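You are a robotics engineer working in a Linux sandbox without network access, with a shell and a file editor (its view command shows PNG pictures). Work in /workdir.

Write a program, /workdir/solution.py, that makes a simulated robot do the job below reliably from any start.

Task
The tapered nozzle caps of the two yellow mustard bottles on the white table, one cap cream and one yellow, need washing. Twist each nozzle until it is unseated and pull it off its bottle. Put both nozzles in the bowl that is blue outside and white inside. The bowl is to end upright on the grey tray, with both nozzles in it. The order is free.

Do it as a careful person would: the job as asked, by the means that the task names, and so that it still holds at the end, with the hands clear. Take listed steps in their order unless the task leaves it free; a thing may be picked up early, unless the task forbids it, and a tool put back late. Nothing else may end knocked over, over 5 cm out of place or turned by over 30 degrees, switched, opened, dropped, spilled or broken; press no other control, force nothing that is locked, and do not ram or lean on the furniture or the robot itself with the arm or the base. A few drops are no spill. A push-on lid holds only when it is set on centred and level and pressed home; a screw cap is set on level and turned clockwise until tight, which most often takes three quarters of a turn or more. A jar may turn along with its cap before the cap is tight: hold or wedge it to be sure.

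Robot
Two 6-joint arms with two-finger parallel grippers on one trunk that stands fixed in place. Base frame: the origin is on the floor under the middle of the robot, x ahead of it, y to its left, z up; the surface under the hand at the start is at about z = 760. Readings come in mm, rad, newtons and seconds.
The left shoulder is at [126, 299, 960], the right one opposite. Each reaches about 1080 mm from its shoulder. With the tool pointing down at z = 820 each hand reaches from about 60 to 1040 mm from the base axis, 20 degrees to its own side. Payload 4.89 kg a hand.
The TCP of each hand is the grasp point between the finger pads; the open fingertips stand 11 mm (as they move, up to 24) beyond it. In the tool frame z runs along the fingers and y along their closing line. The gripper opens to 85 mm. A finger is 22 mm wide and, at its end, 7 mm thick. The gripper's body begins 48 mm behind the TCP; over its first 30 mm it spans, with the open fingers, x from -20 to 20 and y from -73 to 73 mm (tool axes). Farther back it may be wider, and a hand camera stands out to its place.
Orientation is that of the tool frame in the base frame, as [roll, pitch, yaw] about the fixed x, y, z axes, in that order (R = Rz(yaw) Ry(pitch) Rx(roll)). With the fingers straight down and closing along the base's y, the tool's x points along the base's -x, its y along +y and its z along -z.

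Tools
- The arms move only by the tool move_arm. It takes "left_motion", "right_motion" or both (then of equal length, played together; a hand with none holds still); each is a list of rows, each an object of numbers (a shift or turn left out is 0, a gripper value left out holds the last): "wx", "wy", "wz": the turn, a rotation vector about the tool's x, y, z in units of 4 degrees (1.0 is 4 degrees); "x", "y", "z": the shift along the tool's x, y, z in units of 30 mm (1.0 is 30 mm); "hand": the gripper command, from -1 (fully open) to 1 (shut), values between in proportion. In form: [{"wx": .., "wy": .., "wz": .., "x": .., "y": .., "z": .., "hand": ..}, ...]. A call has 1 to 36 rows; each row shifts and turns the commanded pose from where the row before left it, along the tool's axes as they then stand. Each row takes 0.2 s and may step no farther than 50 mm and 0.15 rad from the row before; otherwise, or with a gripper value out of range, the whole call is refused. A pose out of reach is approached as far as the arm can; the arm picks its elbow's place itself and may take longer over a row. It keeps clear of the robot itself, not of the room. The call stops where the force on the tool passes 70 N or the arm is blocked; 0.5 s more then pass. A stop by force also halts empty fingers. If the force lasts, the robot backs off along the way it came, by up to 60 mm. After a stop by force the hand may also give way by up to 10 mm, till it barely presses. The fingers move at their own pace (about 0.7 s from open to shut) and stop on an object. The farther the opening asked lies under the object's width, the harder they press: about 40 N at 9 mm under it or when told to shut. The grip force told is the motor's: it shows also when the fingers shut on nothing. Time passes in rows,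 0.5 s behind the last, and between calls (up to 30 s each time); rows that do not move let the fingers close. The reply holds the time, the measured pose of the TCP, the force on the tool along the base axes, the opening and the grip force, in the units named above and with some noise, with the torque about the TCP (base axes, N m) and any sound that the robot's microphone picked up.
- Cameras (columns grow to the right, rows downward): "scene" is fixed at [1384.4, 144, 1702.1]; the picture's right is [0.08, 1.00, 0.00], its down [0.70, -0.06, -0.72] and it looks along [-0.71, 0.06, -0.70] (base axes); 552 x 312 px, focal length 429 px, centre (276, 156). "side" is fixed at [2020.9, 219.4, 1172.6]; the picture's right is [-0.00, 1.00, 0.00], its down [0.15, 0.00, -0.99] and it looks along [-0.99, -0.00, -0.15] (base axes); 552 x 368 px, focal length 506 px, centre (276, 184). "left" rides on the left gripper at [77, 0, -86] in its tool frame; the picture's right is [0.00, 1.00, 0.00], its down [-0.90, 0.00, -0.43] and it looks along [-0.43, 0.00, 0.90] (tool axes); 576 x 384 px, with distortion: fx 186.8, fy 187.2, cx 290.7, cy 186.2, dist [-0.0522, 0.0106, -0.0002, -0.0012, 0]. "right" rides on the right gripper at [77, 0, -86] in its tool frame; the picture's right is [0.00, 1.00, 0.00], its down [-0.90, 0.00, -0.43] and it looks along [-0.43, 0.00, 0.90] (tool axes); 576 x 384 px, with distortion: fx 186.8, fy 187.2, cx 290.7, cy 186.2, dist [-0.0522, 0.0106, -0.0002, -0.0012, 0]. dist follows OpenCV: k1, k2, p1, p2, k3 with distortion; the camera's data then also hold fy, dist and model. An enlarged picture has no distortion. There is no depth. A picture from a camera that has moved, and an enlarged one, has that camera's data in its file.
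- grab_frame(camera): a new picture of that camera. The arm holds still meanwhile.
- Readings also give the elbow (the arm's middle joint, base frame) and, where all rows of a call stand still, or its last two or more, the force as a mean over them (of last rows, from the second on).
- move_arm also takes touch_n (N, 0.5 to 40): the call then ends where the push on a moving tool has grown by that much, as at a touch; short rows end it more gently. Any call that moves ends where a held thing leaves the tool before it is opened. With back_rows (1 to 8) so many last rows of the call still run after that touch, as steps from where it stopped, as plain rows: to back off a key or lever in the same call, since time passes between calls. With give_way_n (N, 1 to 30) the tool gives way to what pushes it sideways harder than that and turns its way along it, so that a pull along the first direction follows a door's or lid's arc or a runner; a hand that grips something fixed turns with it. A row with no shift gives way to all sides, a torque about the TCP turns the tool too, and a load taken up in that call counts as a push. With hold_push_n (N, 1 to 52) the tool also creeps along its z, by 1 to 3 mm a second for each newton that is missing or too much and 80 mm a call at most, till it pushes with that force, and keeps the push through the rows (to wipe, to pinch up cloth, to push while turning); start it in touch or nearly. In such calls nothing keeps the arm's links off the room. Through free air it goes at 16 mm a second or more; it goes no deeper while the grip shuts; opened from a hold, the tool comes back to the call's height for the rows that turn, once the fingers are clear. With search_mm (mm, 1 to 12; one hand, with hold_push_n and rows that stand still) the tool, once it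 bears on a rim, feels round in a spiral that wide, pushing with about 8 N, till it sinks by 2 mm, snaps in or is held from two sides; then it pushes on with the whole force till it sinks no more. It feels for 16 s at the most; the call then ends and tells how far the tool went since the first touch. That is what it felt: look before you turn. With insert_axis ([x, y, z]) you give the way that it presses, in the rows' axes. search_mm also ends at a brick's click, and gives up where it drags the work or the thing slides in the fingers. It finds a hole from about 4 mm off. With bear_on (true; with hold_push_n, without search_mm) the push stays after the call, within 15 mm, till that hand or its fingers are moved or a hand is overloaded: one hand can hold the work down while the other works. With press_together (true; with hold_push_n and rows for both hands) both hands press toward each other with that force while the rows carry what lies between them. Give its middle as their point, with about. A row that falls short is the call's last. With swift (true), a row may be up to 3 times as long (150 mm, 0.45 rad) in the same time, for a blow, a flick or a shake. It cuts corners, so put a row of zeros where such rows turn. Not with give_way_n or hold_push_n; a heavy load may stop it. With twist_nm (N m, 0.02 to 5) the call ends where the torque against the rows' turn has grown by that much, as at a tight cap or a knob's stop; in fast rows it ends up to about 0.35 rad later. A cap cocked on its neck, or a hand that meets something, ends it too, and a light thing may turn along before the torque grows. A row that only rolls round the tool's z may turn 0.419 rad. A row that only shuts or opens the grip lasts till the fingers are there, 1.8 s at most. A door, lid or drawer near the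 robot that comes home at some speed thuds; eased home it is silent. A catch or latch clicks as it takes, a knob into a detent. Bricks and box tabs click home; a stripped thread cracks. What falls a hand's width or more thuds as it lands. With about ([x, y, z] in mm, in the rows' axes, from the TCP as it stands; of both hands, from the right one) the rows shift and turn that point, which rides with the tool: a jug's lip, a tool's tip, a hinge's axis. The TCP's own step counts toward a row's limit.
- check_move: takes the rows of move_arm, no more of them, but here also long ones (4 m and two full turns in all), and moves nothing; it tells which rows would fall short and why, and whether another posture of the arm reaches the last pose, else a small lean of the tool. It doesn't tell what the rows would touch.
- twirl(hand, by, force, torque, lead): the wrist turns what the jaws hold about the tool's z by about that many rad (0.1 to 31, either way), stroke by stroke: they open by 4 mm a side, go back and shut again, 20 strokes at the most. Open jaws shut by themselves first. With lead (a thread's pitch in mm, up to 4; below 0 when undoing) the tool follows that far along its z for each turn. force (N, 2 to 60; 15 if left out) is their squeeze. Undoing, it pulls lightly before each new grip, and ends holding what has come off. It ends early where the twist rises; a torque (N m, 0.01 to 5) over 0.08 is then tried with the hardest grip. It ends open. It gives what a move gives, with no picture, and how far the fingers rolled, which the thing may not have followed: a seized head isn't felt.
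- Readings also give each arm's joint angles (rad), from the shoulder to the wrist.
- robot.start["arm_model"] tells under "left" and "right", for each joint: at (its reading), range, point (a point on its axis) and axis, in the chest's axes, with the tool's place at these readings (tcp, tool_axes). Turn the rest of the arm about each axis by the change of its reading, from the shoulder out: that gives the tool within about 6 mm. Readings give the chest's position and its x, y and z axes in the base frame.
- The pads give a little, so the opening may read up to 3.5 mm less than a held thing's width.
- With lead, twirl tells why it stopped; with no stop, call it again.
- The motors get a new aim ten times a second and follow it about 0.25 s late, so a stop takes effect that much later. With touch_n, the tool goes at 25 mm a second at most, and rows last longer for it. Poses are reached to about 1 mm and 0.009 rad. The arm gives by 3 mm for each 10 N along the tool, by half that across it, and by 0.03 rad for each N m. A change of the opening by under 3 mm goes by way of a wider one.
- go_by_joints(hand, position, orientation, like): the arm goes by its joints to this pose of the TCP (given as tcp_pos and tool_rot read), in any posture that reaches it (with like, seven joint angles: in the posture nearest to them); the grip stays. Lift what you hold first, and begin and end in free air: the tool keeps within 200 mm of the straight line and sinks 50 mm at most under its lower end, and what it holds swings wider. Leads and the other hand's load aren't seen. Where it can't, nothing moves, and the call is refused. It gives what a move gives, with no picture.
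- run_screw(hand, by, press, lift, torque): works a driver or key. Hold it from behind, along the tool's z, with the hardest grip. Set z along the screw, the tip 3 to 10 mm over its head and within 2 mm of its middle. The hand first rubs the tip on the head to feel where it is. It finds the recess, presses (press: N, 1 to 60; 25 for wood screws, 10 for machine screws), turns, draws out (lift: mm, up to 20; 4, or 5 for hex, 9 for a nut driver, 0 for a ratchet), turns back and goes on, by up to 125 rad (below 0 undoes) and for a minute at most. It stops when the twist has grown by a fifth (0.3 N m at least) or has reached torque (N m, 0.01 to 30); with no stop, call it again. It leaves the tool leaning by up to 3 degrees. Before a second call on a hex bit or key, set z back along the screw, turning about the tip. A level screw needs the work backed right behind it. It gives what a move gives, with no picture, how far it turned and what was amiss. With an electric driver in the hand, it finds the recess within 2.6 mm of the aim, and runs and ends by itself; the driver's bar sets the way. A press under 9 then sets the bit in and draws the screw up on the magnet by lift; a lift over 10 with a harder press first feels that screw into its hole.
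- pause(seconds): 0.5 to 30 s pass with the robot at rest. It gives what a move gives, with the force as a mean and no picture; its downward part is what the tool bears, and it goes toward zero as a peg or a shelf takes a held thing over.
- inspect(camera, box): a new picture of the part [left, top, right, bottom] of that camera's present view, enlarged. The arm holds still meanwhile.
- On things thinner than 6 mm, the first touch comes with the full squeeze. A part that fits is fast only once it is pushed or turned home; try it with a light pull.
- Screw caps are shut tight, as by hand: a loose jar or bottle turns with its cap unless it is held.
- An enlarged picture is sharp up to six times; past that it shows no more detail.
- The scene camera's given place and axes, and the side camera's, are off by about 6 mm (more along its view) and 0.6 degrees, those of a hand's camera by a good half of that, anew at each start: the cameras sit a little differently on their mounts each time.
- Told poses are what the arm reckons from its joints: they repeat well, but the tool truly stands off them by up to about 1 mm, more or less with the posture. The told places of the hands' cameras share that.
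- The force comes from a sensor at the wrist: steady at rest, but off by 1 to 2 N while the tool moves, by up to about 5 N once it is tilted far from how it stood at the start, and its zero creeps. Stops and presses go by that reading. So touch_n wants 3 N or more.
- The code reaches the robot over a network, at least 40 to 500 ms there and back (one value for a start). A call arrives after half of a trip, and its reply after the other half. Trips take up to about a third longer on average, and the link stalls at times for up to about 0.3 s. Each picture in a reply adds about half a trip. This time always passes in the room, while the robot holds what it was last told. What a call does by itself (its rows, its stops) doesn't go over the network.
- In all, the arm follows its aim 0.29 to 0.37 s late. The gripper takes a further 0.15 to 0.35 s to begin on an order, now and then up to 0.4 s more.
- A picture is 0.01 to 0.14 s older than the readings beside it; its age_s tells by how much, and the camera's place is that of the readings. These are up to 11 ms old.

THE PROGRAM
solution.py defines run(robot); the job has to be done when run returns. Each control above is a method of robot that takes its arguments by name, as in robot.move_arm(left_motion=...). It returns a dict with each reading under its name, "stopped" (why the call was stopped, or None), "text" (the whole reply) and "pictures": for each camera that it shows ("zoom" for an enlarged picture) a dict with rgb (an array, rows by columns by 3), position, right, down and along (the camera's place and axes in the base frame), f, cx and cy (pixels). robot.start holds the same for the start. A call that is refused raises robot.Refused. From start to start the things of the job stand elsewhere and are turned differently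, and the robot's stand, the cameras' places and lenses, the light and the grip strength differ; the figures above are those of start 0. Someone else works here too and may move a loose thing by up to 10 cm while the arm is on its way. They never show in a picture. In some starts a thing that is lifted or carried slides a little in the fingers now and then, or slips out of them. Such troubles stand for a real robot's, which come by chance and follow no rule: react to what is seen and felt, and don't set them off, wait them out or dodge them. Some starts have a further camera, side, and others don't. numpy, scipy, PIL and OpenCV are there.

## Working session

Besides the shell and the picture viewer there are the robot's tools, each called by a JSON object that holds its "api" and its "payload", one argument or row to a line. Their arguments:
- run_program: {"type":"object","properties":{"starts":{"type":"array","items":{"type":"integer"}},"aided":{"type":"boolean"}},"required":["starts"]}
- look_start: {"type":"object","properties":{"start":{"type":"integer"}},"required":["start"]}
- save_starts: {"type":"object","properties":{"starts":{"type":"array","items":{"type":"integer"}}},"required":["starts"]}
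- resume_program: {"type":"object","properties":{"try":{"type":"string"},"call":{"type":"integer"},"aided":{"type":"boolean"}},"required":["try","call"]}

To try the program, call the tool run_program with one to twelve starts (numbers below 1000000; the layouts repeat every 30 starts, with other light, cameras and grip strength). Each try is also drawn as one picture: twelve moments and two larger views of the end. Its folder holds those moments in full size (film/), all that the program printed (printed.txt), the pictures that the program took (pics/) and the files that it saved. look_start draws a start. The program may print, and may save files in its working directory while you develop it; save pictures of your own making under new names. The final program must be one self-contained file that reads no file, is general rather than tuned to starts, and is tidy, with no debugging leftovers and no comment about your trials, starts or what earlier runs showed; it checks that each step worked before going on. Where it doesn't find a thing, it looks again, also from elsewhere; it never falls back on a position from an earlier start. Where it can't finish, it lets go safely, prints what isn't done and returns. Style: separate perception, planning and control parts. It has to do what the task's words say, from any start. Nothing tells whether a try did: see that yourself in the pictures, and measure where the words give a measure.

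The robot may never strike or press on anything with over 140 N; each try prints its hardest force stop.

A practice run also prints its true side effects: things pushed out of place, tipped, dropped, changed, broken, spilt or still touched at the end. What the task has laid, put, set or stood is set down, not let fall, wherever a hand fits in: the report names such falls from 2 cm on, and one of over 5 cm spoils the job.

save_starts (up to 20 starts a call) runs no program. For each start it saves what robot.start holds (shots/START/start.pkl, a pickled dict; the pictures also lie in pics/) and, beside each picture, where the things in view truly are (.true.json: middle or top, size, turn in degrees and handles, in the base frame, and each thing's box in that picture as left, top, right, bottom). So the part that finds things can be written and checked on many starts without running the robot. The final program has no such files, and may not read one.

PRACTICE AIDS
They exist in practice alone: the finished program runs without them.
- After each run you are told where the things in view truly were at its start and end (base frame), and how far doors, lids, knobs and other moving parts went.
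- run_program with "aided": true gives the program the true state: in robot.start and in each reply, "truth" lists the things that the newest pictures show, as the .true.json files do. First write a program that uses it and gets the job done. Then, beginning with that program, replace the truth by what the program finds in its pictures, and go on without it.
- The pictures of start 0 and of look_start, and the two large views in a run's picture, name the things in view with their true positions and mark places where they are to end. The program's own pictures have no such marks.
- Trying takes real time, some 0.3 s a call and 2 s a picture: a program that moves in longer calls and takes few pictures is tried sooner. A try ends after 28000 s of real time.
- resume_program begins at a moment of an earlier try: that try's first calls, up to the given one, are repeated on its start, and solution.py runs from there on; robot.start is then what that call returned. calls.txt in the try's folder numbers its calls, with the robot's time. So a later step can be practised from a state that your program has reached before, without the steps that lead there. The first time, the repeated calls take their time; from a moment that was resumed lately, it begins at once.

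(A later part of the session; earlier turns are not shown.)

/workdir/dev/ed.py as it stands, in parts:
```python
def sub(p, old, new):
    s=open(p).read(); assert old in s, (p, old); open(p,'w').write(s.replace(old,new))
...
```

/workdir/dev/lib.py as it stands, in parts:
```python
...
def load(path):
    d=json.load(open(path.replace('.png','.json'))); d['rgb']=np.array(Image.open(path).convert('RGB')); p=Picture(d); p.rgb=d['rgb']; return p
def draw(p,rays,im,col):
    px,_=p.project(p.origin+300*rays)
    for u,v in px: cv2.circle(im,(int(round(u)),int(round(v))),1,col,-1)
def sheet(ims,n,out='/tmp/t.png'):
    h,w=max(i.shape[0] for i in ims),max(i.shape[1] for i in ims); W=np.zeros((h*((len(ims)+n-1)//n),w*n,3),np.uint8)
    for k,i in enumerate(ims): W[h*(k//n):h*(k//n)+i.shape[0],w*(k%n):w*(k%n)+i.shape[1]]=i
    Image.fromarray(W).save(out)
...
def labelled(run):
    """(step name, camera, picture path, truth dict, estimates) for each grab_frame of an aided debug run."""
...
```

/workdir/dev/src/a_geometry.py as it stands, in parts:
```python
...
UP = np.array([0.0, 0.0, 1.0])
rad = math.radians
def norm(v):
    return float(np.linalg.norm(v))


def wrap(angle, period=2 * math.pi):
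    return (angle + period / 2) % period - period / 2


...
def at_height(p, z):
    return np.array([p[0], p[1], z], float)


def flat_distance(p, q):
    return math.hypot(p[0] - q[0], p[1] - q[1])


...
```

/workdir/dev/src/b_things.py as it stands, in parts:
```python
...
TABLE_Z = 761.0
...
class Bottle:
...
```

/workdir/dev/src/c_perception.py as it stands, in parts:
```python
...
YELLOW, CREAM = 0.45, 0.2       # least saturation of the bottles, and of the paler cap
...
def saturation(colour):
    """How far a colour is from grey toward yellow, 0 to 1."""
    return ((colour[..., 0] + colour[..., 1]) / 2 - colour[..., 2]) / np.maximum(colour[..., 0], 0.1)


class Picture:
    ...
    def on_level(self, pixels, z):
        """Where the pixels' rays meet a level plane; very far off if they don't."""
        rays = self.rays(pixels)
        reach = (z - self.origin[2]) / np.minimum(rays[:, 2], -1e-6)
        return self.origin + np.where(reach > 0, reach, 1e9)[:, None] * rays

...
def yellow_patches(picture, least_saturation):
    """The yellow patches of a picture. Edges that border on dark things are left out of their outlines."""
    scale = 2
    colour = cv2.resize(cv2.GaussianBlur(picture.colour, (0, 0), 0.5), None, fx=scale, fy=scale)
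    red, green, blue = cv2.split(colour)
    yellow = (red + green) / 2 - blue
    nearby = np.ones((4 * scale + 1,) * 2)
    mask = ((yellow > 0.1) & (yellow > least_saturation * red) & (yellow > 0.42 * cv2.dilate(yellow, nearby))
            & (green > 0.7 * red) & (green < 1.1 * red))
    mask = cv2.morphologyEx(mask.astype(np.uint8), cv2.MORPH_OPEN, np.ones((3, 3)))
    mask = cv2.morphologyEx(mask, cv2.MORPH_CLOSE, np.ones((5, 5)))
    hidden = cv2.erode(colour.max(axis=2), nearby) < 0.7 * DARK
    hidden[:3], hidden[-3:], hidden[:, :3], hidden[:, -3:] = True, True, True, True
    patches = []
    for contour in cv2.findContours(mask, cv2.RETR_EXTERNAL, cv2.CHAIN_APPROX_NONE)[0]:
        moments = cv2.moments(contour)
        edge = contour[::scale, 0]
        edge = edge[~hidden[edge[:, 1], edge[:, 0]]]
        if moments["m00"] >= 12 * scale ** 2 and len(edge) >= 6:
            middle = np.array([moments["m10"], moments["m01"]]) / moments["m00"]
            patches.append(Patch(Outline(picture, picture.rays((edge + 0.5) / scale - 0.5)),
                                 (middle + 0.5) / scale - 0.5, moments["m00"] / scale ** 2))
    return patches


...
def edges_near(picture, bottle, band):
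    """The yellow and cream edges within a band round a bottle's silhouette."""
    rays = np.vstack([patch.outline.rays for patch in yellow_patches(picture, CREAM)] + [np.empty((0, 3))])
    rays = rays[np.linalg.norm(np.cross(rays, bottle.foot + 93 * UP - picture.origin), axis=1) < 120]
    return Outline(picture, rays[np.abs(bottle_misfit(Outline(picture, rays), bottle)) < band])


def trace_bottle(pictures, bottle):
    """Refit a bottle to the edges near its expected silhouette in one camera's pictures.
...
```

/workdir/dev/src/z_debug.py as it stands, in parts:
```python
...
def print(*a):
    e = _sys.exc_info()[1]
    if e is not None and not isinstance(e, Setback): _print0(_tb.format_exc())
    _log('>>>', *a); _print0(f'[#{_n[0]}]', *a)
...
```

```bash
cd /workdir/dev; sed -n 301,560p src/f_job.py; cat src/y_fault.py src/z_debug.py ed.py
```

```text
        return hands.set_down(HOLDER, BOTTLE_LIFT) > BOTTLE_LIFT - 7

    def release_bottle(self, others):
        """Open the holding hand and take it away, clear of the other things."""
        hands = self.hands
        hands.set_opening(HOLDER, FULL_OPENING)
        grip = hands.aim[HOLDER]
        ways = (grip.line_to(poised, 14, 0.1) + poised.line_to(ready, 25, 0.1)
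                for ready, poised in self.planner.clear_approaches(grip, others, margin=6))
        straight_up = hands.shift(HOLDER, (CLEAR_HEIGHT + 10 - grip.p[2]) * UP, 15)
        hands.go(HOLDER, next((way for way in ways if hands.reaches(HOLDER, way)), straight_up))

    def take_cap(self, index):
        """Centre the twisting hand on the cap, by two looks from opposite sides, and grip its collar."""
        hands, planner = self.hands, self.planner
        held = self.layout.bottles[index]
        hands.set_opening(TWISTER, 62)
        if not self.travel(TWISTER, planner.twist_pose(held.foot, WOUND_UP - math.pi, CAP_HOVER)):
            raise Setback("the cap cannot be reached")
        first = hands.picture(TWISTER)
        hands.roll(TWISTER, math.pi)
        second = hands.picture(TWISTER)
        bottle = trace_bottle([first, second], held) or trace_bottle([first], held) or trace_bottle([second], held)
        if not bottle:
            raise Setback("the twisting hand does not see the bottle")
        self.note_bottle(index, bottle)
        hands.go(TWISTER, [planner.twist_pose(bottle.foot, WOUND_UP, CAP_HOVER - 20)])
        hands.go(TWISTER, hands.shift(TWISTER, (20 - CAP_HOVER) * UP, 5), touch_n=6)
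        hands.set_opening(TWISTER, 0)
        if not hands.grips(TWISTER, *CAP_GRIP_WIDTHS):
            raise Setback("the fingers missed the cap")

    def cap_comes_off(self):
        """Pull lightly on the cap; if it is still on its thread, ease back."""
        hands = self.hands
        seated, before = hands.aim[TWISTER], hands.load(TWISTER)
        stop = hands.follow(TWISTER, hands.shift(TWISTER, 10 * UP, 1.5), touch_n=7)
        if not stop and hands.load(TWISTER)[2] > before[2] - 3:
            stop = hands.follow(TWISTER, hands.shift(TWISTER, 20 * UP, 4), touch_n=5)
            if not stop:
                return True
        if not hands.grips(TWISTER, *CAP_GRIP_WIDTHS):
            raise Setback("the cap left the fingers")
        hands.go(TWISTER, hands.line(TWISTER, seated, 3))
        return False

    def unscrew(self, index):
        """Turn the cap anticlockwise, stroke by stroke, until it lifts off."""
        hands = self.hands
        for stroke, angle in enumerate([5.3] + [3.4] * 6):
            start = hands.aim[TWISTER]
            turns = np.linspace(0, angle, math.ceil(angle / ROW_TURN) + 1)[1:]
            rise = THREAD_PITCH / (2 * math.pi) * (1.0 if stroke < 2 else 0.3)
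            hands.go(TWISTER, [Pose(start.p + turn * rise * UP, rot_z(turn) @ start.axes) for turn in turns])
            if not hands.grips(TWISTER, *CAP_GRIP_WIDTHS) or not hands.grips(HOLDER, *BOTTLE_GRIP_WIDTHS):
                raise Setback("a hand lost its grip while twisting")
            if stroke > 0 and self.cap_comes_off():
                self.note_bottle(index, replace(self.layout.bottles[index], capped=False))
                return
            hands.set_opening(TWISTER, 50)
            hands.roll(TWISTER, angle)
            hands.set_opening(TWISTER, 0)
        raise Setback("the cap does not come off")

    def uncap(self, index):
        """Hold a bottle where both hands reach it, take its cap to the bowl, and stand the bottle back."""
        self.take_bottle(index)
        if self.layout.bottles[index].capped:
            if not self.carry_bottle(index):
                raise Setback("the bottle slid in the fingers")
            self.take_cap(index)
            self.unscrew(index)
            self.put_cap_in_bowl(TWISTER)
            self.park(TWISTER)
            self.glance_at_bottles(1 - index)
        self.carry_bottle(index)
        self.release_bottle(self.layout.with_bottle(index, None))

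    # ---- loose caps

    def put_cap_in_bowl(self, side):
        """Bring the held cap over the bowl and set it down inside, beside any cap that lies there."""
        hands, planner = self.hands, self.planner
        for _ in range(6):
            believed = self.layout.bowl
            if not self.travel(side, planner.over_bowl(side, believed), step=28.0):
                raise Setback("there is no clear way to the bowl")
            if not hands.grips(side):
                raise Setback("the cap left the fingers")
            foot = bowl_near(hands.picture(side), believed, 130)
            if foot is None:
                self.look_at_bowl(side)
                continue
            self.layout = replace(self.layout, bowl=foot)
            if flat_distance(foot, believed) < 10:
                break
        else:
            raise Setback("the bowl is not seen under the hand")
        hands.go(side, hands.line(side, planner.cap_berth(side, foot, self.caps_in_bowl), 20))
        hands.set_down(side, BOWL_HEIGHT + CAP_OVER_RIM - BOWL_FLOOR, gently=26.0, spare=6.0)
        hands.set_opening(side, hands.opening(side) + 10)
        hands.go(side, hands.shift(side, 110 * UP, 15))

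    def measure_cap(self, side, spot):
        """Look at a spot from three sides; returns the cap that lies there, or None."""
        outlines, facing = [], self.planner.arms[side].facing(spot)
        for turn in np.radians([-110, 0, 110]):
            for picture in self.views(side, spot, facing + turn, rad(66), 300.0, count=1):
                near = [entry for entry in cap_patches(picture) if flat_distance(entry[1], spot) < (30 if outlines else 70)]
                if near:
                    patch, spot = min(near, key=lambda entry: flat_distance(entry[1], spot))
                    outlines.append(patch.outline.clear_of_bowl(self.layout.bowl))
        outlines = [outline for outline in outlines if len(outline.rays) > 12]
        return fit_cap(outlines, spot, self.layout.floor(spot)) if outlines else None

    def find_stray_cap(self):
        """Search the table for a cap that was lost; returns the hand that is to take it, and the cap."""
        def around(place):
            for turn in (0, 2, -2):
                azimuth = self.planner.arms[TWISTER].facing(place) + turn
                yield from self.views(TWISTER, at_height(place, TABLE_Z), azimuth, rad(65), 420.0, count=1)

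        checked = []
        last_held = self.layout.bowl if self.cap_last_held is None else self.cap_last_held
        for picture in chain(around(last_held), self.overviews(), around(self.layout.bowl)):
            for patch, spot in sorted(cap_patches(picture), key=lambda entry: flat_distance(entry[1], last_held)):
                if not in_line_with(picture, patch.pixel, self.layout.bottles, self.layout.bowl) and \
                        all(flat_distance(spot, other) > 40 for other in checked):
                    checked.append(spot)
                    side = TWISTER if flat_distance(spot, self.planner.arms[TWISTER].base) < 880 else HOLDER
                    self.park(OTHER[side])
                    cap = self.measure_cap(side, spot)
                    if cap:
                        return side, cap
        raise Setback("a dropped cap was not found")

    def fetch_cap(self):
        """Pick up a cap that was lost, and put it in the bowl."""
        hands, planner = self.hands, self.planner
        self.park(HOLDER)
        side, cap = self.find_stray_cap()
        self.cap_last_held = cap.base
        hands.set_opening(side, LOOSE_CAP_OPENING)
        grips = planner.cap_grips(side, cap, self.layout)
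        for grip in (grips[self.repeats % 4:] or grips)[:6]:
            if self.travel(side, grip.backed(CAP_HOVER + 10)):
                break
        else:
            raise Setback("a dropped cap cannot be reached")
        hands.follow(side, hands.line(side, grip, 4), touch_n=4)
        if hands.aim[side].gap(grip)[0] > 10:
            raise Setback("something is in the way of a dropped cap")
        hands.set_opening(side, 0)
        if not hands.grips(side, 15.0, 45.0):
            raise Setback("the fingers missed a dropped cap")
        hands.go(side, hands.line(side, grip.backed(CAP_HOVER + 10), 12))
        if planner.arms[side].joints(planner.over_bowl(side, self.layout.bowl)) is None:
            self.travel(side, planner.over_bowl(side, planner.handover_place(self.layout)))
            raise Setback("the cap is left for the other hand")
        self.put_cap_in_bowl(side)
        if side == HOLDER:
            self.park(HOLDER)

    # ---- the whole

    def review_bottle(self, index):
        """See whether a bottle is open and stands where it stood."""
        self.look_at_bottle(index, bearing(self.hands.aim[HOLDER].axes[:, 2]))
        bottle, home = self.layout.bottles[index], self.homes[index]
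        if not bottle.capped and flat_distance(bottle.foot, home.foot) < 38 and abs(wrap(self.net_turns[index])) < rad(25):
            self.bottles_done.add(index)

    def review_bowl(self):
        """See whether the bowl stands on the tray, and which caps lie in it."""
        self.bowl_on_tray = False
        if self.hands.aim[HOLDER].p[1] < self.layout.tray.middle[1] + 500:
            self.park(HOLDER)
        picture, foot = self.look_at_tray()
        if foot is not None and self.layout.tray.inset(foot) > 0:
            self.layout = replace(self.layout, bowl=foot)
            self.bowl_on_tray = self.layout.tray.inset(foot) > BOWL_RADIUS - 5
            self.caps_in_bowl = caps_in(picture, foot)
            if len(self.caps_in_bowl) < self.open_bottles():
                picture = self.look_at_bowl(TWISTER)
                self.caps_in_bowl = caps_in(picture, self.layout.bowl)

    def open_bottles(self):
        return sum(not bottle.capped for bottle in self.layout.bottles)

    def open_steps(self):
        """What is left to do, the most pressing first: {step with its arguments: what is amiss}."""
        steps = {}
        if not self.bowl_on_tray:
            steps[self.move_bowl,] = "the bowl is not on the tray"
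        if len(self.caps_in_bowl) < self.open_bottles():
            steps[self.fetch_cap,] = "a cap that was taken off is not in the bowl"
        for index in sorted({0, 1} - self.bottles_done,
                            key=lambda i: (i not in self.homes, flat_distance(self.layout.bottles[i].foot, self.layout.bowl))):
            steps[self.uncap, index] = "a bottle " + ("still has its cap" if self.layout.bottles[index].capped else "is not back in place")
        return steps

    def let_go(self):
        """Stand down what the hands hold, open them and lift them clear."""
        hands = self.hands
        for side in (TWISTER, HOLDER):
            sideways = hands.aim[side].axes[2, 2] > -0.6
            if hands.grips(side):
                hands.set_down(side, hands.aim[side].p[2] - TABLE_Z - CAP_GRIP, gently=100.0)
                hands.set_opening(side, FULL_OPENING if sideways else min(FULL_OPENING, hands.opening(side) + 22))
            tool = hands.aim[side]
            if tool.p[2] < CLEAR_HEIGHT and sideways:
                far = tuple(bottle if flat_distance(bottle.foot, tool.p) > 100 else None for bottle in self.layout.bottles)
                self.release_bottle(replace(self.layout, bottles=far))
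            elif tool.p[2] < CLEAR_HEIGHT:
                hands.follow(side, hands.line(side, tool.backed(min(RIM_APPROACH, CLEAR_HEIGHT + 10 - tool.p[2])), 15))

    def attempt(self, step, *arguments):
        """Do a step; if anything goes wrong, say so, let go and get clear. Returns whether it went through."""
        try:
            step(*arguments)
            return True
        except Exception as trouble:
            print(f"Setback in {step.__name__}: {trouble}")
        if step == self.uncap:
            self.cap_last_held = self.hands.aim[TWISTER].p
        if step != self.let_go:
            self.attempt(self.let_go)
        return False

    def run(self):
        """Returns what is not done."""
        if not (self.attempt(self.survey) or self.attempt(self.survey)):
            return ["the things of the job were not all found"]
        while True:
            self.attempt(self.review_bowl)
            steps = [step for step in self.open_steps() if self.tries[step] < TRIES]
            if not steps:
                break
            step = min(steps, key=lambda step: self.tries[step] // 3)
            self.repeats = self.tries[step]
            self.tries[step] += 1
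            self.attempt(*step)
            if step[0] == self.uncap and step[1] in self.homes:
                self.attempt(self.review_bottle, step[1])
        for side in OTHER:
            self.attempt(self.park, side)
        return list(self.open_steps().values())


def run(robot):
    left_over = Job(robot).run()
    print("Not done: " + "; ".join(left_over) if left_over else "Done: both caps lie in the bowl, and the bowl stands on the tray.")


# ---- development only: lets things fall on purpose, to practise recovery
import sys as _sys, random as _random
FAULTS = FAULTS_HERE
_call1 = Hands._call
_rng = _random.Random()
_plan = {}
def _fault(self, tool, **a):
    if not _plan:
        _rng.seed(int(np.asarray(self.robot.start['pictures']['scene']['rgb'], np.int64).sum()) + SEED_HERE)
        _plan.update(cap=_rng.choice([0, 1]), bowl=_rng.randrange(0, 7), bottle=_rng.randrange(0, 12))
    f = _sys._getframe(1); names = []
    while f:
        if isinstance(f.f_locals.get('self'), Job): names.append(f.f_code.co_name)
        f = f.f_back
    side = 'left' if 'left_motion' in a else 'right' if 'right_motion' in a else None
    kind = None
    if tool == 'move_arm' and 'touch_n' not in a and 'hand' not in a[side + '_motion'][0]:
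        rows = a[side + '_motion']
        if names[:2] == ['travel', 'put_cap_in_bowl'] and len(rows) > 4: kind = 'cap'
        if names[:1] == ['carry_bowl']: kind = 'bowl'
        if names[:1] == ['carry_bottle']: kind = 'bottle'
    if kind in FAULTS:
        _plan[kind] -= 1
        if _plan[kind] == -1:
            k = _rng.randrange(0, max(1, len(rows) - 3))
            rows = [dict(r) for r in rows[:k + 3]]
            rows[k]['hand'] = 1 - 2 * min(85, self.opening(side) + (8 if kind != 'bowl' else 14)) / 85
            _call1(self, tool, **{side + '_motion': rows})
            r = _call1(self, tool, **{side + '_motion': [{'hand': 1.0}]})
            r = dict(r, stopped='FAULT ' + kind)
            return r
    return _call1(self, tool, **a)
Hands._call = _fault


# ---- development logging (not part of the final program)
import sys as _sys
np.set_printoptions(precision=1, suppress=True, linewidth=200)
_call0 = Hands._call
_logf = open('log.txt', 'w', buffering=1)
_print0 = print
def _log(*a): _print0(*a, file=_logf)
import traceback as _tb
def print(*a):
    e = _sys.exc_info()[1]
    if e is not None and not isinstance(e, Setback): _print0(_tb.format_exc())
    _log('>>>', *a); _print0(f'[#{_n[0]}]', *a)
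_n = [0, None]
def _dbg(self, tool, **a):
    r = _call0(self, tool, **a); _n[0] += 1
    f = _sys._getframe(1); names = []
    while f:
        if isinstance(f.f_locals.get('self'), Job) and f.f_code.co_name not in ('run', 'attempt', '<genexpr>'): names.append(f.f_code.co_name)
        f = f.f_back
    side = 'left' if 'left_motion' in a else 'right' if 'right_motion' in a else None
    line = f"#{_n[0]} {r.get('clock', '')} {'<'.join(names[:2])} {tool}"
    if tool == 'check_move':
        if len(r['text']) > 60: _log(line, r['text'][:300])
    elif side:
        rows = a[side + '_motion']
        _log(line, side[0].upper(), len(rows), rows[0].get('hand', ''), r[side + '_tcp_pos'], 'F', r[side + '_force'], 'T', r[side + '_torque'], 'w', r[side + '_width'], r[side + '_grasp_force'], ('STOP ' + r['stopped'].replace('the force on the tool changed by as much as was asked', 'TOUCH').split('; the commanded pose')[0][:250]) if r['stopped'] else '',
              *[l for l in r['text'].split('\n') if not l.startswith(('left', 'right', 'chest', 'clock', 'stopped'))])
    else:
        _log(line, a, *([r.get('right_mean force'), r.get('left_mean force')] if tool == 'pause' else []))
    if r.get('truth'):
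        t = [(x['name'][:6], [int(v) for v in x['centre']], int(x.get('yaw', 999)), x.get('tilt')) for x in r['truth'] if 'centre' in x and x['name'][:4] in ('hone', 'must', 'nozz', 'cere', 'obje')]
        new = [x for x in t if x not in (_n[1] or [])]
        if new: _log('      truth', *new)
        _n[1] = t + [x for x in (_n[1] or []) if x[0] not in [y[0] for y in t]]
    return r
Hands._call = _dbg
def _setattr(self, k, v):
    old = self.__dict__.get(k); self.__dict__[k] = v
    if k == 'layout' and old is not None:
        for i, b in enumerate(v.bottles):
            if i >= len(old.bottles) or b is not old.bottles[i]: _log('      est bottle', i, b.foot[:2], round(math.degrees(wrap(b.yaw)), 1), b.capped)
        if v.bowl is not old.bowl: _log('      est bowl', v.bowl)
        if v.tray is not old.tray: _log('      est tray', v.tray.middle[:2], round(math.degrees(v.tray.yaw)))
Job.__setattr__ = _setattr
_review = Job.review_bowl
def review_bowl(self):
    _review(self); _log('      caps', self.caps_in_bowl, self.bowl_on_tray)
Job.review_bowl = review_bowl
_fit_cap = fit_cap
def fit_cap(*a):
    c = _fit_cap(*a); _log('      est cap', c and (c.base + 17 * c.axis, c.axis * 10)); return c

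_find_tray = find_tray
def find_tray(*a, **k):
    t = _find_tray(*a, **k); _log('      find_tray', t and (t.middle[:2], round(math.degrees(t.yaw)))); return t
def sub(p, old, new):
    s=open(p).read(); assert old in s, (p, old); open(p,'w').write(s.replace(old,new))
def between(p, a, b, new):
    s=open(p).read(); i=s.index(a); j=s.index(b,i) if b else len(s); open(p,'w').write(s[:i]+new+s[j:])
A,B,C,D,E,F,Z=['/workdir/dev/src/'+n for n in ('a_geometry.py','b_things.py','c_perception.py','d_planning.py','e_control.py','f_job.py','z_debug.py')]
```

```bash
cd /workdir/dev; cat lib.py; ls; ls ../runs | tail -40; ls ../runs/013_start41 ; ls ../runs/013_start41/pics | head -20
```

```text
import sys, json, glob, pickle, time, re, os
from PIL import Image
for _f in sorted(glob.glob('/workdir/dev/src/[a-d]_*.py')): exec(open(_f).read())
np.set_printoptions(precision=1,suppress=True,linewidth=180)
def load(path):
    d=json.load(open(path.replace('.png','.json'))); d['rgb']=np.array(Image.open(path).convert('RGB')); p=Picture(d); p.rgb=d['rgb']; return p
def draw(p,rays,im,col):
    px,_=p.project(p.origin+300*rays)
    for u,v in px: cv2.circle(im,(int(round(u)),int(round(v))),1,col,-1)
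def sheet(ims,n,out='/tmp/t.png'):
    h,w=max(i.shape[0] for i in ims),max(i.shape[1] for i in ims); W=np.zeros((h*((len(ims)+n-1)//n),w*n,3),np.uint8)
    for k,i in enumerate(ims): W[h*(k//n):h*(k//n)+i.shape[0],w*(k%n):w*(k%n)+i.shape[1]]=i
    Image.fromarray(W).save(out)
import ast
def labelled(run):
    """(step name, camera, picture path, truth dict, estimates) for each grab_frame of an aided debug run."""
    f=run+'/log.txt' if os.path.exists(run+'/log.txt') else run+'/printed.txt'
    lines=open(f).read().split('\n'); pics=[p for p in sorted(glob.glob(run+'/pics/*.png'),key=lambda p:int(os.path.basename(p).split('_')[0])) if not os.path.basename(p).startswith('000')]
    truth={}; est={}; out=[]; k=0; pend=None; caps=[]
    for l in lines+['#']:
        if l.strip().startswith('truth'):
            for m in re.finditer(r"\('([a-z ]+)', (\[[^\]]*\]), (-?\d+), (\w+)\)",l):
                v=(np.array(ast.literal_eval(m[2]),float),int(m[3]),m[4])
                if m[1]=='nozzle': caps.append(v)
                else: truth[m[1].strip()]=v
            continue
        if pend: out.append(pend+(dict(truth,caps=list(caps)),dict(est))); pend=None
        m=re.match(r"\s+est bottle (\d) \[\s*(\S+)\s+(\S+?)\s*\] (\S+) (\w+)",l)
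        if m: est[int(m[1])]=Bottle(np.array([float(m[2]),float(m[3]),TABLE_Z]),rad(float(m[4])),m[5]=='True')
        m=re.match(r"#\d+ \S* (\S+) (grab_frame|inspect) \{'camera': '(\w+)'",l)
        if m: pend=(m[1],m[3],pics[k]); k+=1
    return out
build.sh
capdata.py
dbg11.py
dist.py
e1.py
e2.py
e3.py
e4.py
ed.py
ev.py
ev1.txt
ev2.txt
fake.py
fake2.py
k0.py
k1.py
kin0.py
lib.py
lib0.py
m1.png
m2.png
m3.png
mont.py
shape.py
src
summ.py
t.png
tile.py
v1.py
010_start48
010_start5
010_start8
010_start9
011_start1
011_start11
011_start12
011_start13
011_start14
011_start2
011_start3
011_start31
011_start32
011_start33
011_start47
011_start5
012_start15
012_start16
012_start17
012_start18
012_start19
012_start20
012_start21
012_start23
012_start24
012_start25
012_start27
012_start28
013_start18
013_start24
013_start27
013_start29
013_start34
013_start36
013_start37
013_start38
013_start39
013_start40
013_start41
013_start42
calls.txt
film
film.png
log.txt
pics
printed.txt
solution.py
000_left.json
000_left.png
000_right.json
000_right.png
000_scene.json
000_scene.png
000_side.json
000_side.png
003_right.json
003_right.png
004_scene.json
004_scene.png
010_left.json
010_left.png
015_left.json
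015_left.png
017_left.json
017_left.png
034_right.json
034_right.png
```

```bash
cd /workdir/dev; export OMP_NUM_THREADS=1 OPENBLAS_NUM_THREADS=1; grep -n "grab_frame" ../runs/013_start41/log.txt | head -12 | cut -c1-140
cat > e5.py <<'E'
from lib import *
rows=[]
for run in sorted(glob.glob('../runs/01[123]_*')):
    L=labelled(run)
    for i in range(len(L)-2):
        if 'look_at_bottle' in L[i][0] or L[i][0].startswith('views<look_at_bottle'):
            if L[i+1][0].startswith('confirm_bottle') and L[i+2][0].startswith('confirm_bottle'):
                p0,p1,p2=[load(L[i+k][2]) for k in range(3)]
                truth=L[i+2][3]; est=L[i+1][4]
                ts=[(n,v) for n,v in truth.items() if n[:4] in('hone','must')]
                look=p2.on_level([[290,120]],TABLE_Z+90)[0]
                n,t=min(ts,key=lambda e:flat_distance(e[1][0],look))
                if not est: continue
                b=min(est.values(),key=lambda b:flat_distance(b.foot,t[0]))
                if flat_distance(b.foot,t[0])>20: continue
                s1=trace_bottle([p1],b); s2=trace_bottle([p2],s1 or b); j=trace_bottle([p0,p2],b); j2=trace_bottle([p1,p2],b)
                d=p2.axes[:,0].copy(); d[2]=0; d/=norm(d); a=np.cross(UP,d)
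                def err(x): return [np.nan]*3 if x is None else [(x.foot-t[0])@a,(x.foot-t[0])@d,math.degrees(wrap(x.yaw-rad(t[1]),math.pi))]
                rows.append((run[8:],n,np.array([err(x) for x in (b,s1,s2,j,j2)])))
pickle.dump(rows,open('/tmp/e5.pkl','wb'))
E=np.array([r[2] for r in rows]); print(len(E))
for k,n in enumerate(['above','ready','poised','joint','j12']):
    e=E[:,k]; print(n,'nan',np.isnan(e[:,0]).sum(),'mean',np.nanmean(e,0),'sd',np.nanstd(e,0),'max',np.nanmax(np.abs(e),0))
for r in rows:
    if np.nanmax(np.abs(r[2][:,:2]))>6: print(r[0],r[1],r[2][:,:2].ravel())
E
timeout 550 python3 e5.py
```

```text
8:#3  look_at_tray<review_bowl grab_frame {'camera': 'right'}
12:#4  glance_at_bottles<move_bowl grab_frame {'camera': 'scene'}
15:#9  look_at_bowl<take_bowl grab_frame {'camera': 'left'}
19:#13  confirm_bowl<take_bowl grab_frame {'camera': 'left'}
22:#15  confirm_bowl<take_bowl grab_frame {'camera': 'left'}
37:#27  look_at_tray<review_bowl grab_frame {'camera': 'right'}
41:#28  glance_at_bottles<move_bowl grab_frame {'camera': 'scene'}
44:#33  look_at_bowl<take_bowl grab_frame {'camera': 'left'}
48:#37  confirm_bowl<take_bowl grab_frame {'camera': 'left'}
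51:#39  confirm_bowl<take_bowl grab_frame {'camera': 'left'}
108:#65  look_at_tray<review_bowl grab_frame {'camera': 'right'}
115:#69  glance_at_bottles<take_bottle grab_frame {'camera': 'scene'}
116
above nan 0 mean [ 1.1 -0.4 -0.2] sd [4.4 2.5 1.3] max [12.4  7.5  9.8]
ready nan 2 mean [ 2.9 -0.4 -0.2] sd [5.4 2.2 2.1] max [17.4  8.2 15.1]
poised nan 1 mean [ 2.6 -0.6 -1. ] sd [4.8 2.2 3.5] max [15.6  6.6 19.5]
joint nan 0 mean [ 0.2 -0.9  0. ] sd [2.6 2.8 1.1] max [13.   7.5  6.8]
j12 nan 1 mean [ 2.5 -0.3 -0.2] sd [4.6 2.  2.1] max [13.8  5.3 18.1]
011_start11 mustar [ 2.   2.5  7.9  2.7  6.6  2.9  0.2 -0.9  3.6  3.5]
011_start11 honey [ 3.8  2.  11.8  3.   6.1  2.6 -5.8  2.5  6.6  2.8]
011_start14 mustar [11.6 -7.5 17.4 -3.7 15.6 -2.4  1.5 -4.9  5.6 -1.9]
011_start14 honey [12.4 -1.8 12.5 -1.7 13.  -2.2  2.3 -1.4 13.4 -1.7]
011_start2 mustar [ 5.2 -3.1  9.3 -1.1  8.8 -1.4  1.3 -1.   9.4 -1.2]
011_start2 honey [ 6.4 -0.5  7.9 -0.4  7.8 -1.2  1.6 -1.1  7.8 -0.6]
011_start3 honey [0.2 2.3 5.  1.2 5.5 1.3 0.3 1.2 6.1 1.4]
011_start3 mustar [ 3.   0.5  9.1  0.9  6.1  1.3  0.4 -4.6  4.4  1.1]
011_start32 mustar [ 4.9 -4.  11.  -2.  11.6 -2.3  1.2 -2.8 11.6 -2.1]
011_start32 honey [ 6.9 -1.6 11.  -2.1 10.6 -2.3  2.  -1.3 11.1 -2.1]
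011_start33 honey [ 4.7 -1.6  6.8 -2.2  7.5 -0.9 -0.3 -1.4  7.9 -2. ]
011_start33 mustar [ 5.5 -4.3  9.9 -3.   9.3 -2.2  0.3 -4.1  1.9 -1.3]
011_start5 mustar [ 7.7  1.3 11.6  3.3 10.3  3.   3.1  0.1 10.7  3.2]
011_start5 honey [ 3.8  4.1  4.5  3.4  6.3  2.3 -2.1  3.5  6.3  3.2]
012_start15 mustar [ 7.1 -4.9 13.4 -3.9 13.2 -3.8  1.7 -4.2 13.3 -3.8]
012_start15 mustar [ 8.4 -4.2 13.  -3.8 11.6 -5.   2.8 -4.2 12.6 -3.9]
012_start15 honey [ 7.1 -3.2 12.  -3.3 12.5 -3.7  3.1 -5.3 12.3 -3.3]
012_start15 honey [ 8.  -3.4 15.9 -2.8 12.5 -2.4  0.7 -3.2 13.8 -2.8]
012_start16 honey [-0.5 -2.  -0.2 -1.4  2.5 -1.6  3.3 -6.6  1.3 -1.4]
012_start17 mustar [-5.2 -1.3 -8.6 -4.2 -6.6 -3.7 -1.7 -7.2 -6.9 -4. ]
012_start17 mustar [-5.1 -3.8 -7.8 -3.4 -7.6 -5.6 -2.5 -3.8 -7.5 -3.4]
012_start17 honey [-3.6 -2.9 -9.4 -3.9 -6.8 -4.4  0.6 -4.2 -6.7 -3.9]
012_start18 honey [-5.2  0.9  7.5 -2.1 -2.4 -3.3 -1.5  0.8 -2.  -2.8]
012_start20 mustar [ 4.6 -0.5  6.8  1.4  6.2  1.7 -1.4 -7.5  6.1  1.5]
012_start20 mustar [3.9 1.8 7.6 2.2 5.6 0.8 2.9 2.  6.3 2.1]
012_start20 honey [3.7 2.2 6.7 1.7 5.4 3.9 1.9 2.3 5.7 1.6]
012_start23 mustar [ 1.5 -6.2  3.  -4.8  2.9 -4.5 -1.8 -5.4  1.1 -4.1]
012_start23 mustar [ 3.2 -5.2  2.6 -5.2  1.9 -6.6  0.5 -5.2  2.5 -5.3]
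012_start28 mustar [-3.1 -0.8 -3.9 -1.4 -3.1 -0.4 -4.7 -6.6 -3.5 -1.1]
013_start36 honey [-0.1  2.9 -1.4  2.1 -0.3  1.6  5.   6.1 -5.3  0.8]
013_start38 mustar [ 9.3 -2.2  9.2  1.3  9.   1.5  1.1 -4.   9.   1.4]
013_start38 mustar [9.6 1.8 8.  1.7 9.7 0.7 0.8 1.6 8.5 1.6]
013_start38 honey [ 8.2  0.9 10.2  1.5  7.6  2.5  2.3  3.1  9.6  1.4]
013_start38 honey [8.  2.5 7.4 1.7 7.9 2.6 1.8 2.3 7.9 1.8]
013_start39 mustar [ 4.2 -4.7  9.1 -3.   9.  -2.3 -0.7 -4.7  2.5 -1.4]
013_start39 mustar [ 4.1 -2.3  8.5 -2.6  7.1 -2.5  0.5 -2.5  7.7 -2.6]
013_start39 mustar [ 7.  -7.1  8.1 -8.2  nan  nan  2.  -7.2  nan  nan]
013_start40 mustar [ 4.   1.1  7.9  1.6  6.4  2.1  0.5 -2.4  2.3  2.9]
013_start40 mustar [3.5 3.3 7.  2.9 6.2 1.6 0.4 3.1 6.7 2.8]
013_start41 mustar [ 6.  -7.2  6.4 -2.3  5.5 -2.6 -2.7 -6.3  6.5 -2.6]
013_start41 honey [-5.5  6.5  nan  nan  5.1 -0.3 -0.6  0.8  5.2 -0.3]
013_start41 honey [ 8.   0.   nan  nan  5.2 -0.4 -8.8 -0.7  5.8 -0.2]
013_start41 honey [  8.8  -0.2   6.3  -0.2   4.5  -0.5 -13.   -0.2   4.6  -0.4]
013_start41 honey [  8.6   0.   15.3   0.2   4.8  -0.4 -11.1   0.    5.   -0.2]
013_start41 honey [ 8.5 -2.   5.4 -1.3  6.4 -2.7  1.  -2.1  6.5 -2. ]
013_start42 mustar [ 1.   0.2  4.5  0.2  1.6 -0.5  1.9 -3.   7.9 -0.4]
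```

```bash
cd /workdir/dev; export OMP_NUM_THREADS=1 OPENBLAS_NUM_THREADS=1
cat > e6.py <<'E'
from lib import *
run='../runs/013_start41'; L=labelled(run); ims=[]
n=0
for i in range(len(L)-2):
    if 'look_at_bottle' in L[i][0] and L[i+1][0].startswith('confirm_bottle') and L[i+2][0].startswith('confirm_bottle'):
        n+=1
        if n!=4: continue
        for k in (0,2):
            p=load(L[i+k][2]); t=L[i+2][3]['honey']; b=Bottle(at_height(t[0],TABLE_Z),rad(t[1]))
            im=p.rgb.copy(); 
            for pa in yellow_patches(p,CREAM): draw(p,pa.outline.rays,im,(0,0,255))
            draw(p,edges_near(p,b,14).rays,im,(255,0,0))
            ims+= [cv2.resize(p.rgb[:260,150:430],None,fx=2,fy=2),cv2.resize(im[:260,150:430],None,fx=2,fy=2)]
            print(L[i+k][2])
            if k==0:
                for (u,v) in [(200,20),(250,15),(330,15),(380,20),(300,30),(290,50),(290,70),(290,100),(290,130)]:
                    c=p.colour[v-1:v+2,u-1:u+2].mean((0,1)); print((u,v),np.round(c*100),round(float(c[1]/c[0]),2),round(float(saturation(c)),2))
sheet(ims,2)
E
python3 e6.py
```

```text
../runs/013_start41/pics/222_left.png
(200, 20) [95. 94. 93.] 1.0 0.01
(250, 15) [95. 94. 93.] 1.0 0.02
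(330, 15) [97. 97. 96.] 1.0 0.01
(380, 20) [98. 98. 98.] 1.0 0.0
(300, 30) [93. 93. 92.] 0.99 0.01
(290, 50) [86. 86. 83.] 0.99 0.03
(290, 70) [72. 64. 46.] 0.9 0.31
(290, 100) [95. 79. 24.] 0.83 0.66
(290, 130) [87. 74. 39.] 0.86 0.48
../runs/013_start41/pics/228_left.png
```

View /tmp/t.png

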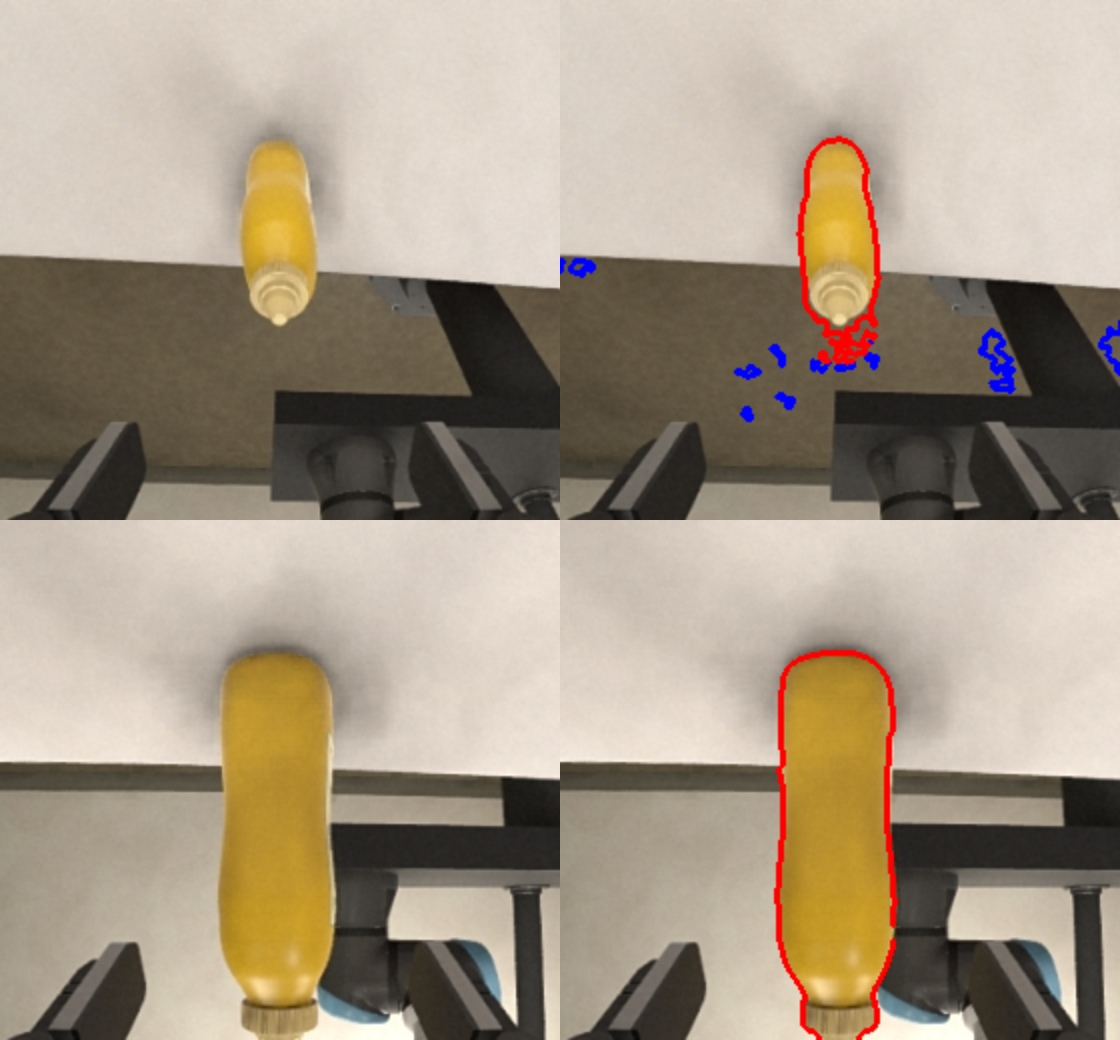

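```bash
cd /workdir/dev; export OMP_NUM_THREADS=1 OPENBLAS_NUM_THREADS=1; cat capdata.py | head -50; cp -r src /tmp/src_before
cat > /tmp/p.py <<'E'
exec(open('/workdir/dev/ed.py').read())
sub(C,'''    mask = ((yellow > 0.1) & (yellow > least_saturation * red) & (yellow > 0.42 * cv2.dilate(yellow, nearby))
''','''    peak = cv2.dilate(yellow, nearby)
    mask = ((peak > 0.15) & (yellow > 0.1) & (yellow > least_saturation * red) & (yellow > 0.42 * peak)
''')
E
python3 /tmp/p.py; timeout 550 python3 e5.py | awk 'NR<=6 || /start41/'
```

```text
exec(open('/workdir/dev/lib.py').read())
def capdata(pattern='runs/012_*'):
    D=[]
    for run in sorted(glob.glob(pattern)):
        L=labelled(run); M=[x for x in L if x[0].startswith('measure_cap')]
        ests=re.findall(r"est cap \(array\(\[(.*?)\]\)",open(run+'/log.txt').read())
        for k,e in [(0,ests[0])]+([(2,ests[1])] if run.endswith('18') else []):
            spot=np.array([float(v) for v in e.split(',')]); outs=[]
            for x in M[k:k+2]:
                p=load(x[2]); near=[n for n in cap_patches(p) if flat_distance(n[1],spot)<30]
                if near: outs.append(near[0][0].outline)
            tr=M[k][3]; true=min(tr['caps'][-4:],key=lambda c:flat_distance(c[0],spot))
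            tray=Tray(at_height(tr['object'][0],TABLE_Z),rad(tr['object'][1])); lay=Layout((),at_height(tr['cereal'][0],TABLE_Z+4),tray)
            D.append((run[-2:],outs,true[0]+0.5,float(true[2]),lay))
    return D
116
above nan 0 mean [ 1.1 -0.4 -0.2] sd [4.4 2.5 1.3] max [12.4  7.5  9.8]
ready nan 0 mean [ 2.9 -0.4 -0.2] sd [5.4 2.2 2.1] max [17.4  8.2 15.1]
poised nan 2 mean [ 2.6 -0.6 -0.9] sd [4.8 2.2 3.1] max [15.6  6.6  8.1]
joint nan 0 mean [ 0.3 -0.9  0. ] sd [2.3 2.8 1.1] max [9.  7.5 7.3]
j12 nan 1 mean [ 2.5 -0.3 -0.2] sd [4.6 2.  2. ] max [13.8  5.3 18. ]
013_start41 mustar [ 6.  -7.2  6.4 -2.3  5.5 -2.6 -2.7 -6.3  6.5 -2.6]
013_start41 honey [-5.5  6.5  6.   0.2  5.1 -0.3 -0.5  0.8  5.  -0.3]
013_start41 honey [ 8.   0.   9.8 -0.1  5.2 -0.4 -7.5 -0.7  5.4 -0.3]
013_start41 honey [ 8.8 -0.2  8.7  0.1  4.5 -0.5 -8.6 -0.1  4.8 -0.3]
013_start41 honey [ 8.6  0.  10.9  0.3  4.8 -0.4 -9.   0.1  5.1 -0.1]
013_start41 honey [ 8.5 -2.   5.4 -1.3  6.4 -2.7  1.  -2.1  6.5 -2. ]
```

```bash
cd /workdir; export OMP_NUM_THREADS=1 OPENBLAS_NUM_THREADS=1; grep -n "peak" dev/src/c_perception.py
cat > dev/e7.py <<'E'
import sys
src=open('/workdir/dev/lib.py').read()
out={}
for name,d in (('old','/tmp/src_before'),('new','/workdir/dev/src')):
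    ns={}; exec(src.replace('/workdir/dev/src',d),ns); res=[]
    for run in sorted(ns['glob'].glob('runs/01[23]_*')):
        for x in ns['labelled'](run):
            if x[0].startswith(('measure_cap','around','find_stray','overviews')) or 'around' in x[0]:
                p=ns['load'](x[2]); res.append((x[2],[(tuple(s[:2].round()),len(pa.outline.rays)) for pa,s in ns['cap_patches'](p)]))
    out[name]=res
print(len(out['old']), sum(len(r[1]) for r in out['old']), sum(len(r[1]) for r in out['new']))
for a,b in zip(out['old'],out['new']):
    if len(a[1])!=len(b[1]) or any(abs(x[1]-y[1])>6 for x,y in zip(a[1],b[1])): print(a[0],a[1],b[1])
E
timeout 500 python3 dev/e7.py | cut -c1-220 | head -20
```

```text
114:    peak = cv2.dilate(yellow, nearby)
115:    mask = ((peak > 0.15) & (yellow > 0.1) & (yellow > least_saturation * red) & (yellow > 0.42 * peak)
182 270 266
runs/012_start17/pics/116_right.png [((np.float64(665.0), np.float64(-116.0)), 46), ((np.float64(384.0), np.float64(210.0)), 77)] [((np.float64(665.0), np.float64(-116.0)), 46)]
runs/012_start17/pics/123_right.png [((np.float64(364.0), np.float64(-587.0)), 56), ((np.float64(672.0), np.float64(-113.0)), 72)] [((np.float64(672.0), np.float64(-113.0)), 72)]
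runs/012_start21/pics/124_right.png [((np.float64(311.0), np.float64(-724.0)), 46), ((np.float64(686.0), np.float64(-131.0)), 23)] [((np.float64(686.0), np.float64(-131.0)), 23)]
runs/012_start23/pics/135_right.png [((np.float64(724.0), np.float64(54.0)), 57)] [((np.float64(361.0), np.float64(-552.0)), 66), ((np.float64(724.0), np.float64(54.0)), 57)]
runs/012_start25/pics/128_right.png [((np.float64(385.0), np.float64(-690.0)), 35), ((np.float64(779.0), np.float64(-79.0)), 72)] [((np.float64(779.0), np.float64(-79.0)), 72)]
runs/013_start36/pics/259_left.png [((np.float64(373.0), np.float64(-422.0)), 22), ((np.float64(681.0), np.float64(219.0)), 55)] [((np.float64(681.0), np.float64(219.0)), 55)]
```

```bash
cd /workdir; grep -n -E ">>>|truth|est bowl" runs/013_start24/log.txt | cut -c1-170 | sed -n 1,45p
```

```text
4:      est bowl [517.1  26.7 761. ]
6:      truth ('honey ', [558, 323, 840], 29, 0) ('nozzle', [558, 323, 929], 29, 0) ('mustar', [912, 271, 843], 90, 0) ('nozzle', [912, 271, 932], 90, 0) ('cereal', [497,
17:      est bowl [494.6   7.2 761. ]
21:      est bowl [496.1   5.7 761. ]
24:      est bowl [494.6   5.7 761. ]
27:      truth ('cereal', [496, 3, 794], -104, 1)
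29:      truth ('cereal', [496, 4, 816], -104, 0)
30:      est bowl [494.6   5.7 761. ]
32:      truth ('cereal', [496, 3, 839], -104, 0)
33:      est bowl [494.6   5.7 761. ]
35:      truth ('cereal', [514, -36, 838], -104, 1)
36:      est bowl [512.1 -33.9 761. ]
38:      truth ('cereal', [531, -75, 839], -104, 0)
39:      est bowl [529.7 -73.5 761. ]
41:      truth ('cereal', [554, -112, 824], -98, 7)
42:      est bowl [ 547.3 -113.1  761. ]
43:>>> Setback in move_bowl: the bowl was not carried on: FAULT bowl
45:      truth ('cereal', [554, -112, 818], -98, 7)
47:      truth ('cereal', [554, -117, 814], -97, 11)
49:      truth ('cereal', [549, -129, 809], -98, 23)
54:      est bowl [ 550.5 -134.5  765. ]
59:      est bowl [ 556.5 -127.   765. ]
63:>>> Setback in move_bowl: the bowl is not seen from near by
69:      est bowl [ 549.5 -134.5  765. ]
74:      est bowl [ 557. -127.  765.]
77:>>> Setback in move_bowl: the bowl is not seen from near by
83:      est bowl [ 549.5 -134.5  765. ]
100:      truth ('honey ', [559, 321, 840], 29, 1) ('nozzle', [560, 320, 929], 29, 1)
102:      truth ('honey ', [560, 322, 852], 29, 1) ('nozzle', [561, 320, 941], 29, 1)
105:      truth ('honey ', [590, 240, 853], 29, 2) ('nozzle', [591, 238, 942], 29, 2)
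108:      truth ('honey ', [590, 240, 841], 29, 2) ('nozzle', [592, 238, 929], 29, 2)
110:      truth ('honey ', [591, 240, 841], 29, 2)
112:      truth ('honey ', [590, 240, 841], 30, 2)
114:      truth ('honey ', [591, 240, 841], 29, 2)
117:      truth ('honey ', [591, 240, 841], 30, 2)
121:      truth ('nozzle', [592, 238, 929], 30, 2)
124:      truth ('honey ', [590, 240, 841], 30, 2) ('nozzle', [591, 238, 929], 30, 2)
126:      truth ('honey ', [590, 240, 841], 29, 1) ('nozzle', [591, 238, 933], -26, 1)
128:      truth ('honey ', [591, 240, 841], 30, 2) ('nozzle', [591, 238, 933], -25, 2)
132:      truth ('honey ', [591, 240, 841], 30, 1) ('nozzle', [592, 241, 936], 171, 2)
134:      truth ('honey ', [591, 240, 841], 30, 2)
136:      truth ('nozzle', [592, 241, 945], 171, 2)
139:      truth ('nozzle', [592, 241, 965], 171, 2)
142:      truth ('nozzle', [554, -133, 881], 114, 2)
144:      truth ('nozzle', [552, -134, 878], 114, 2)
```

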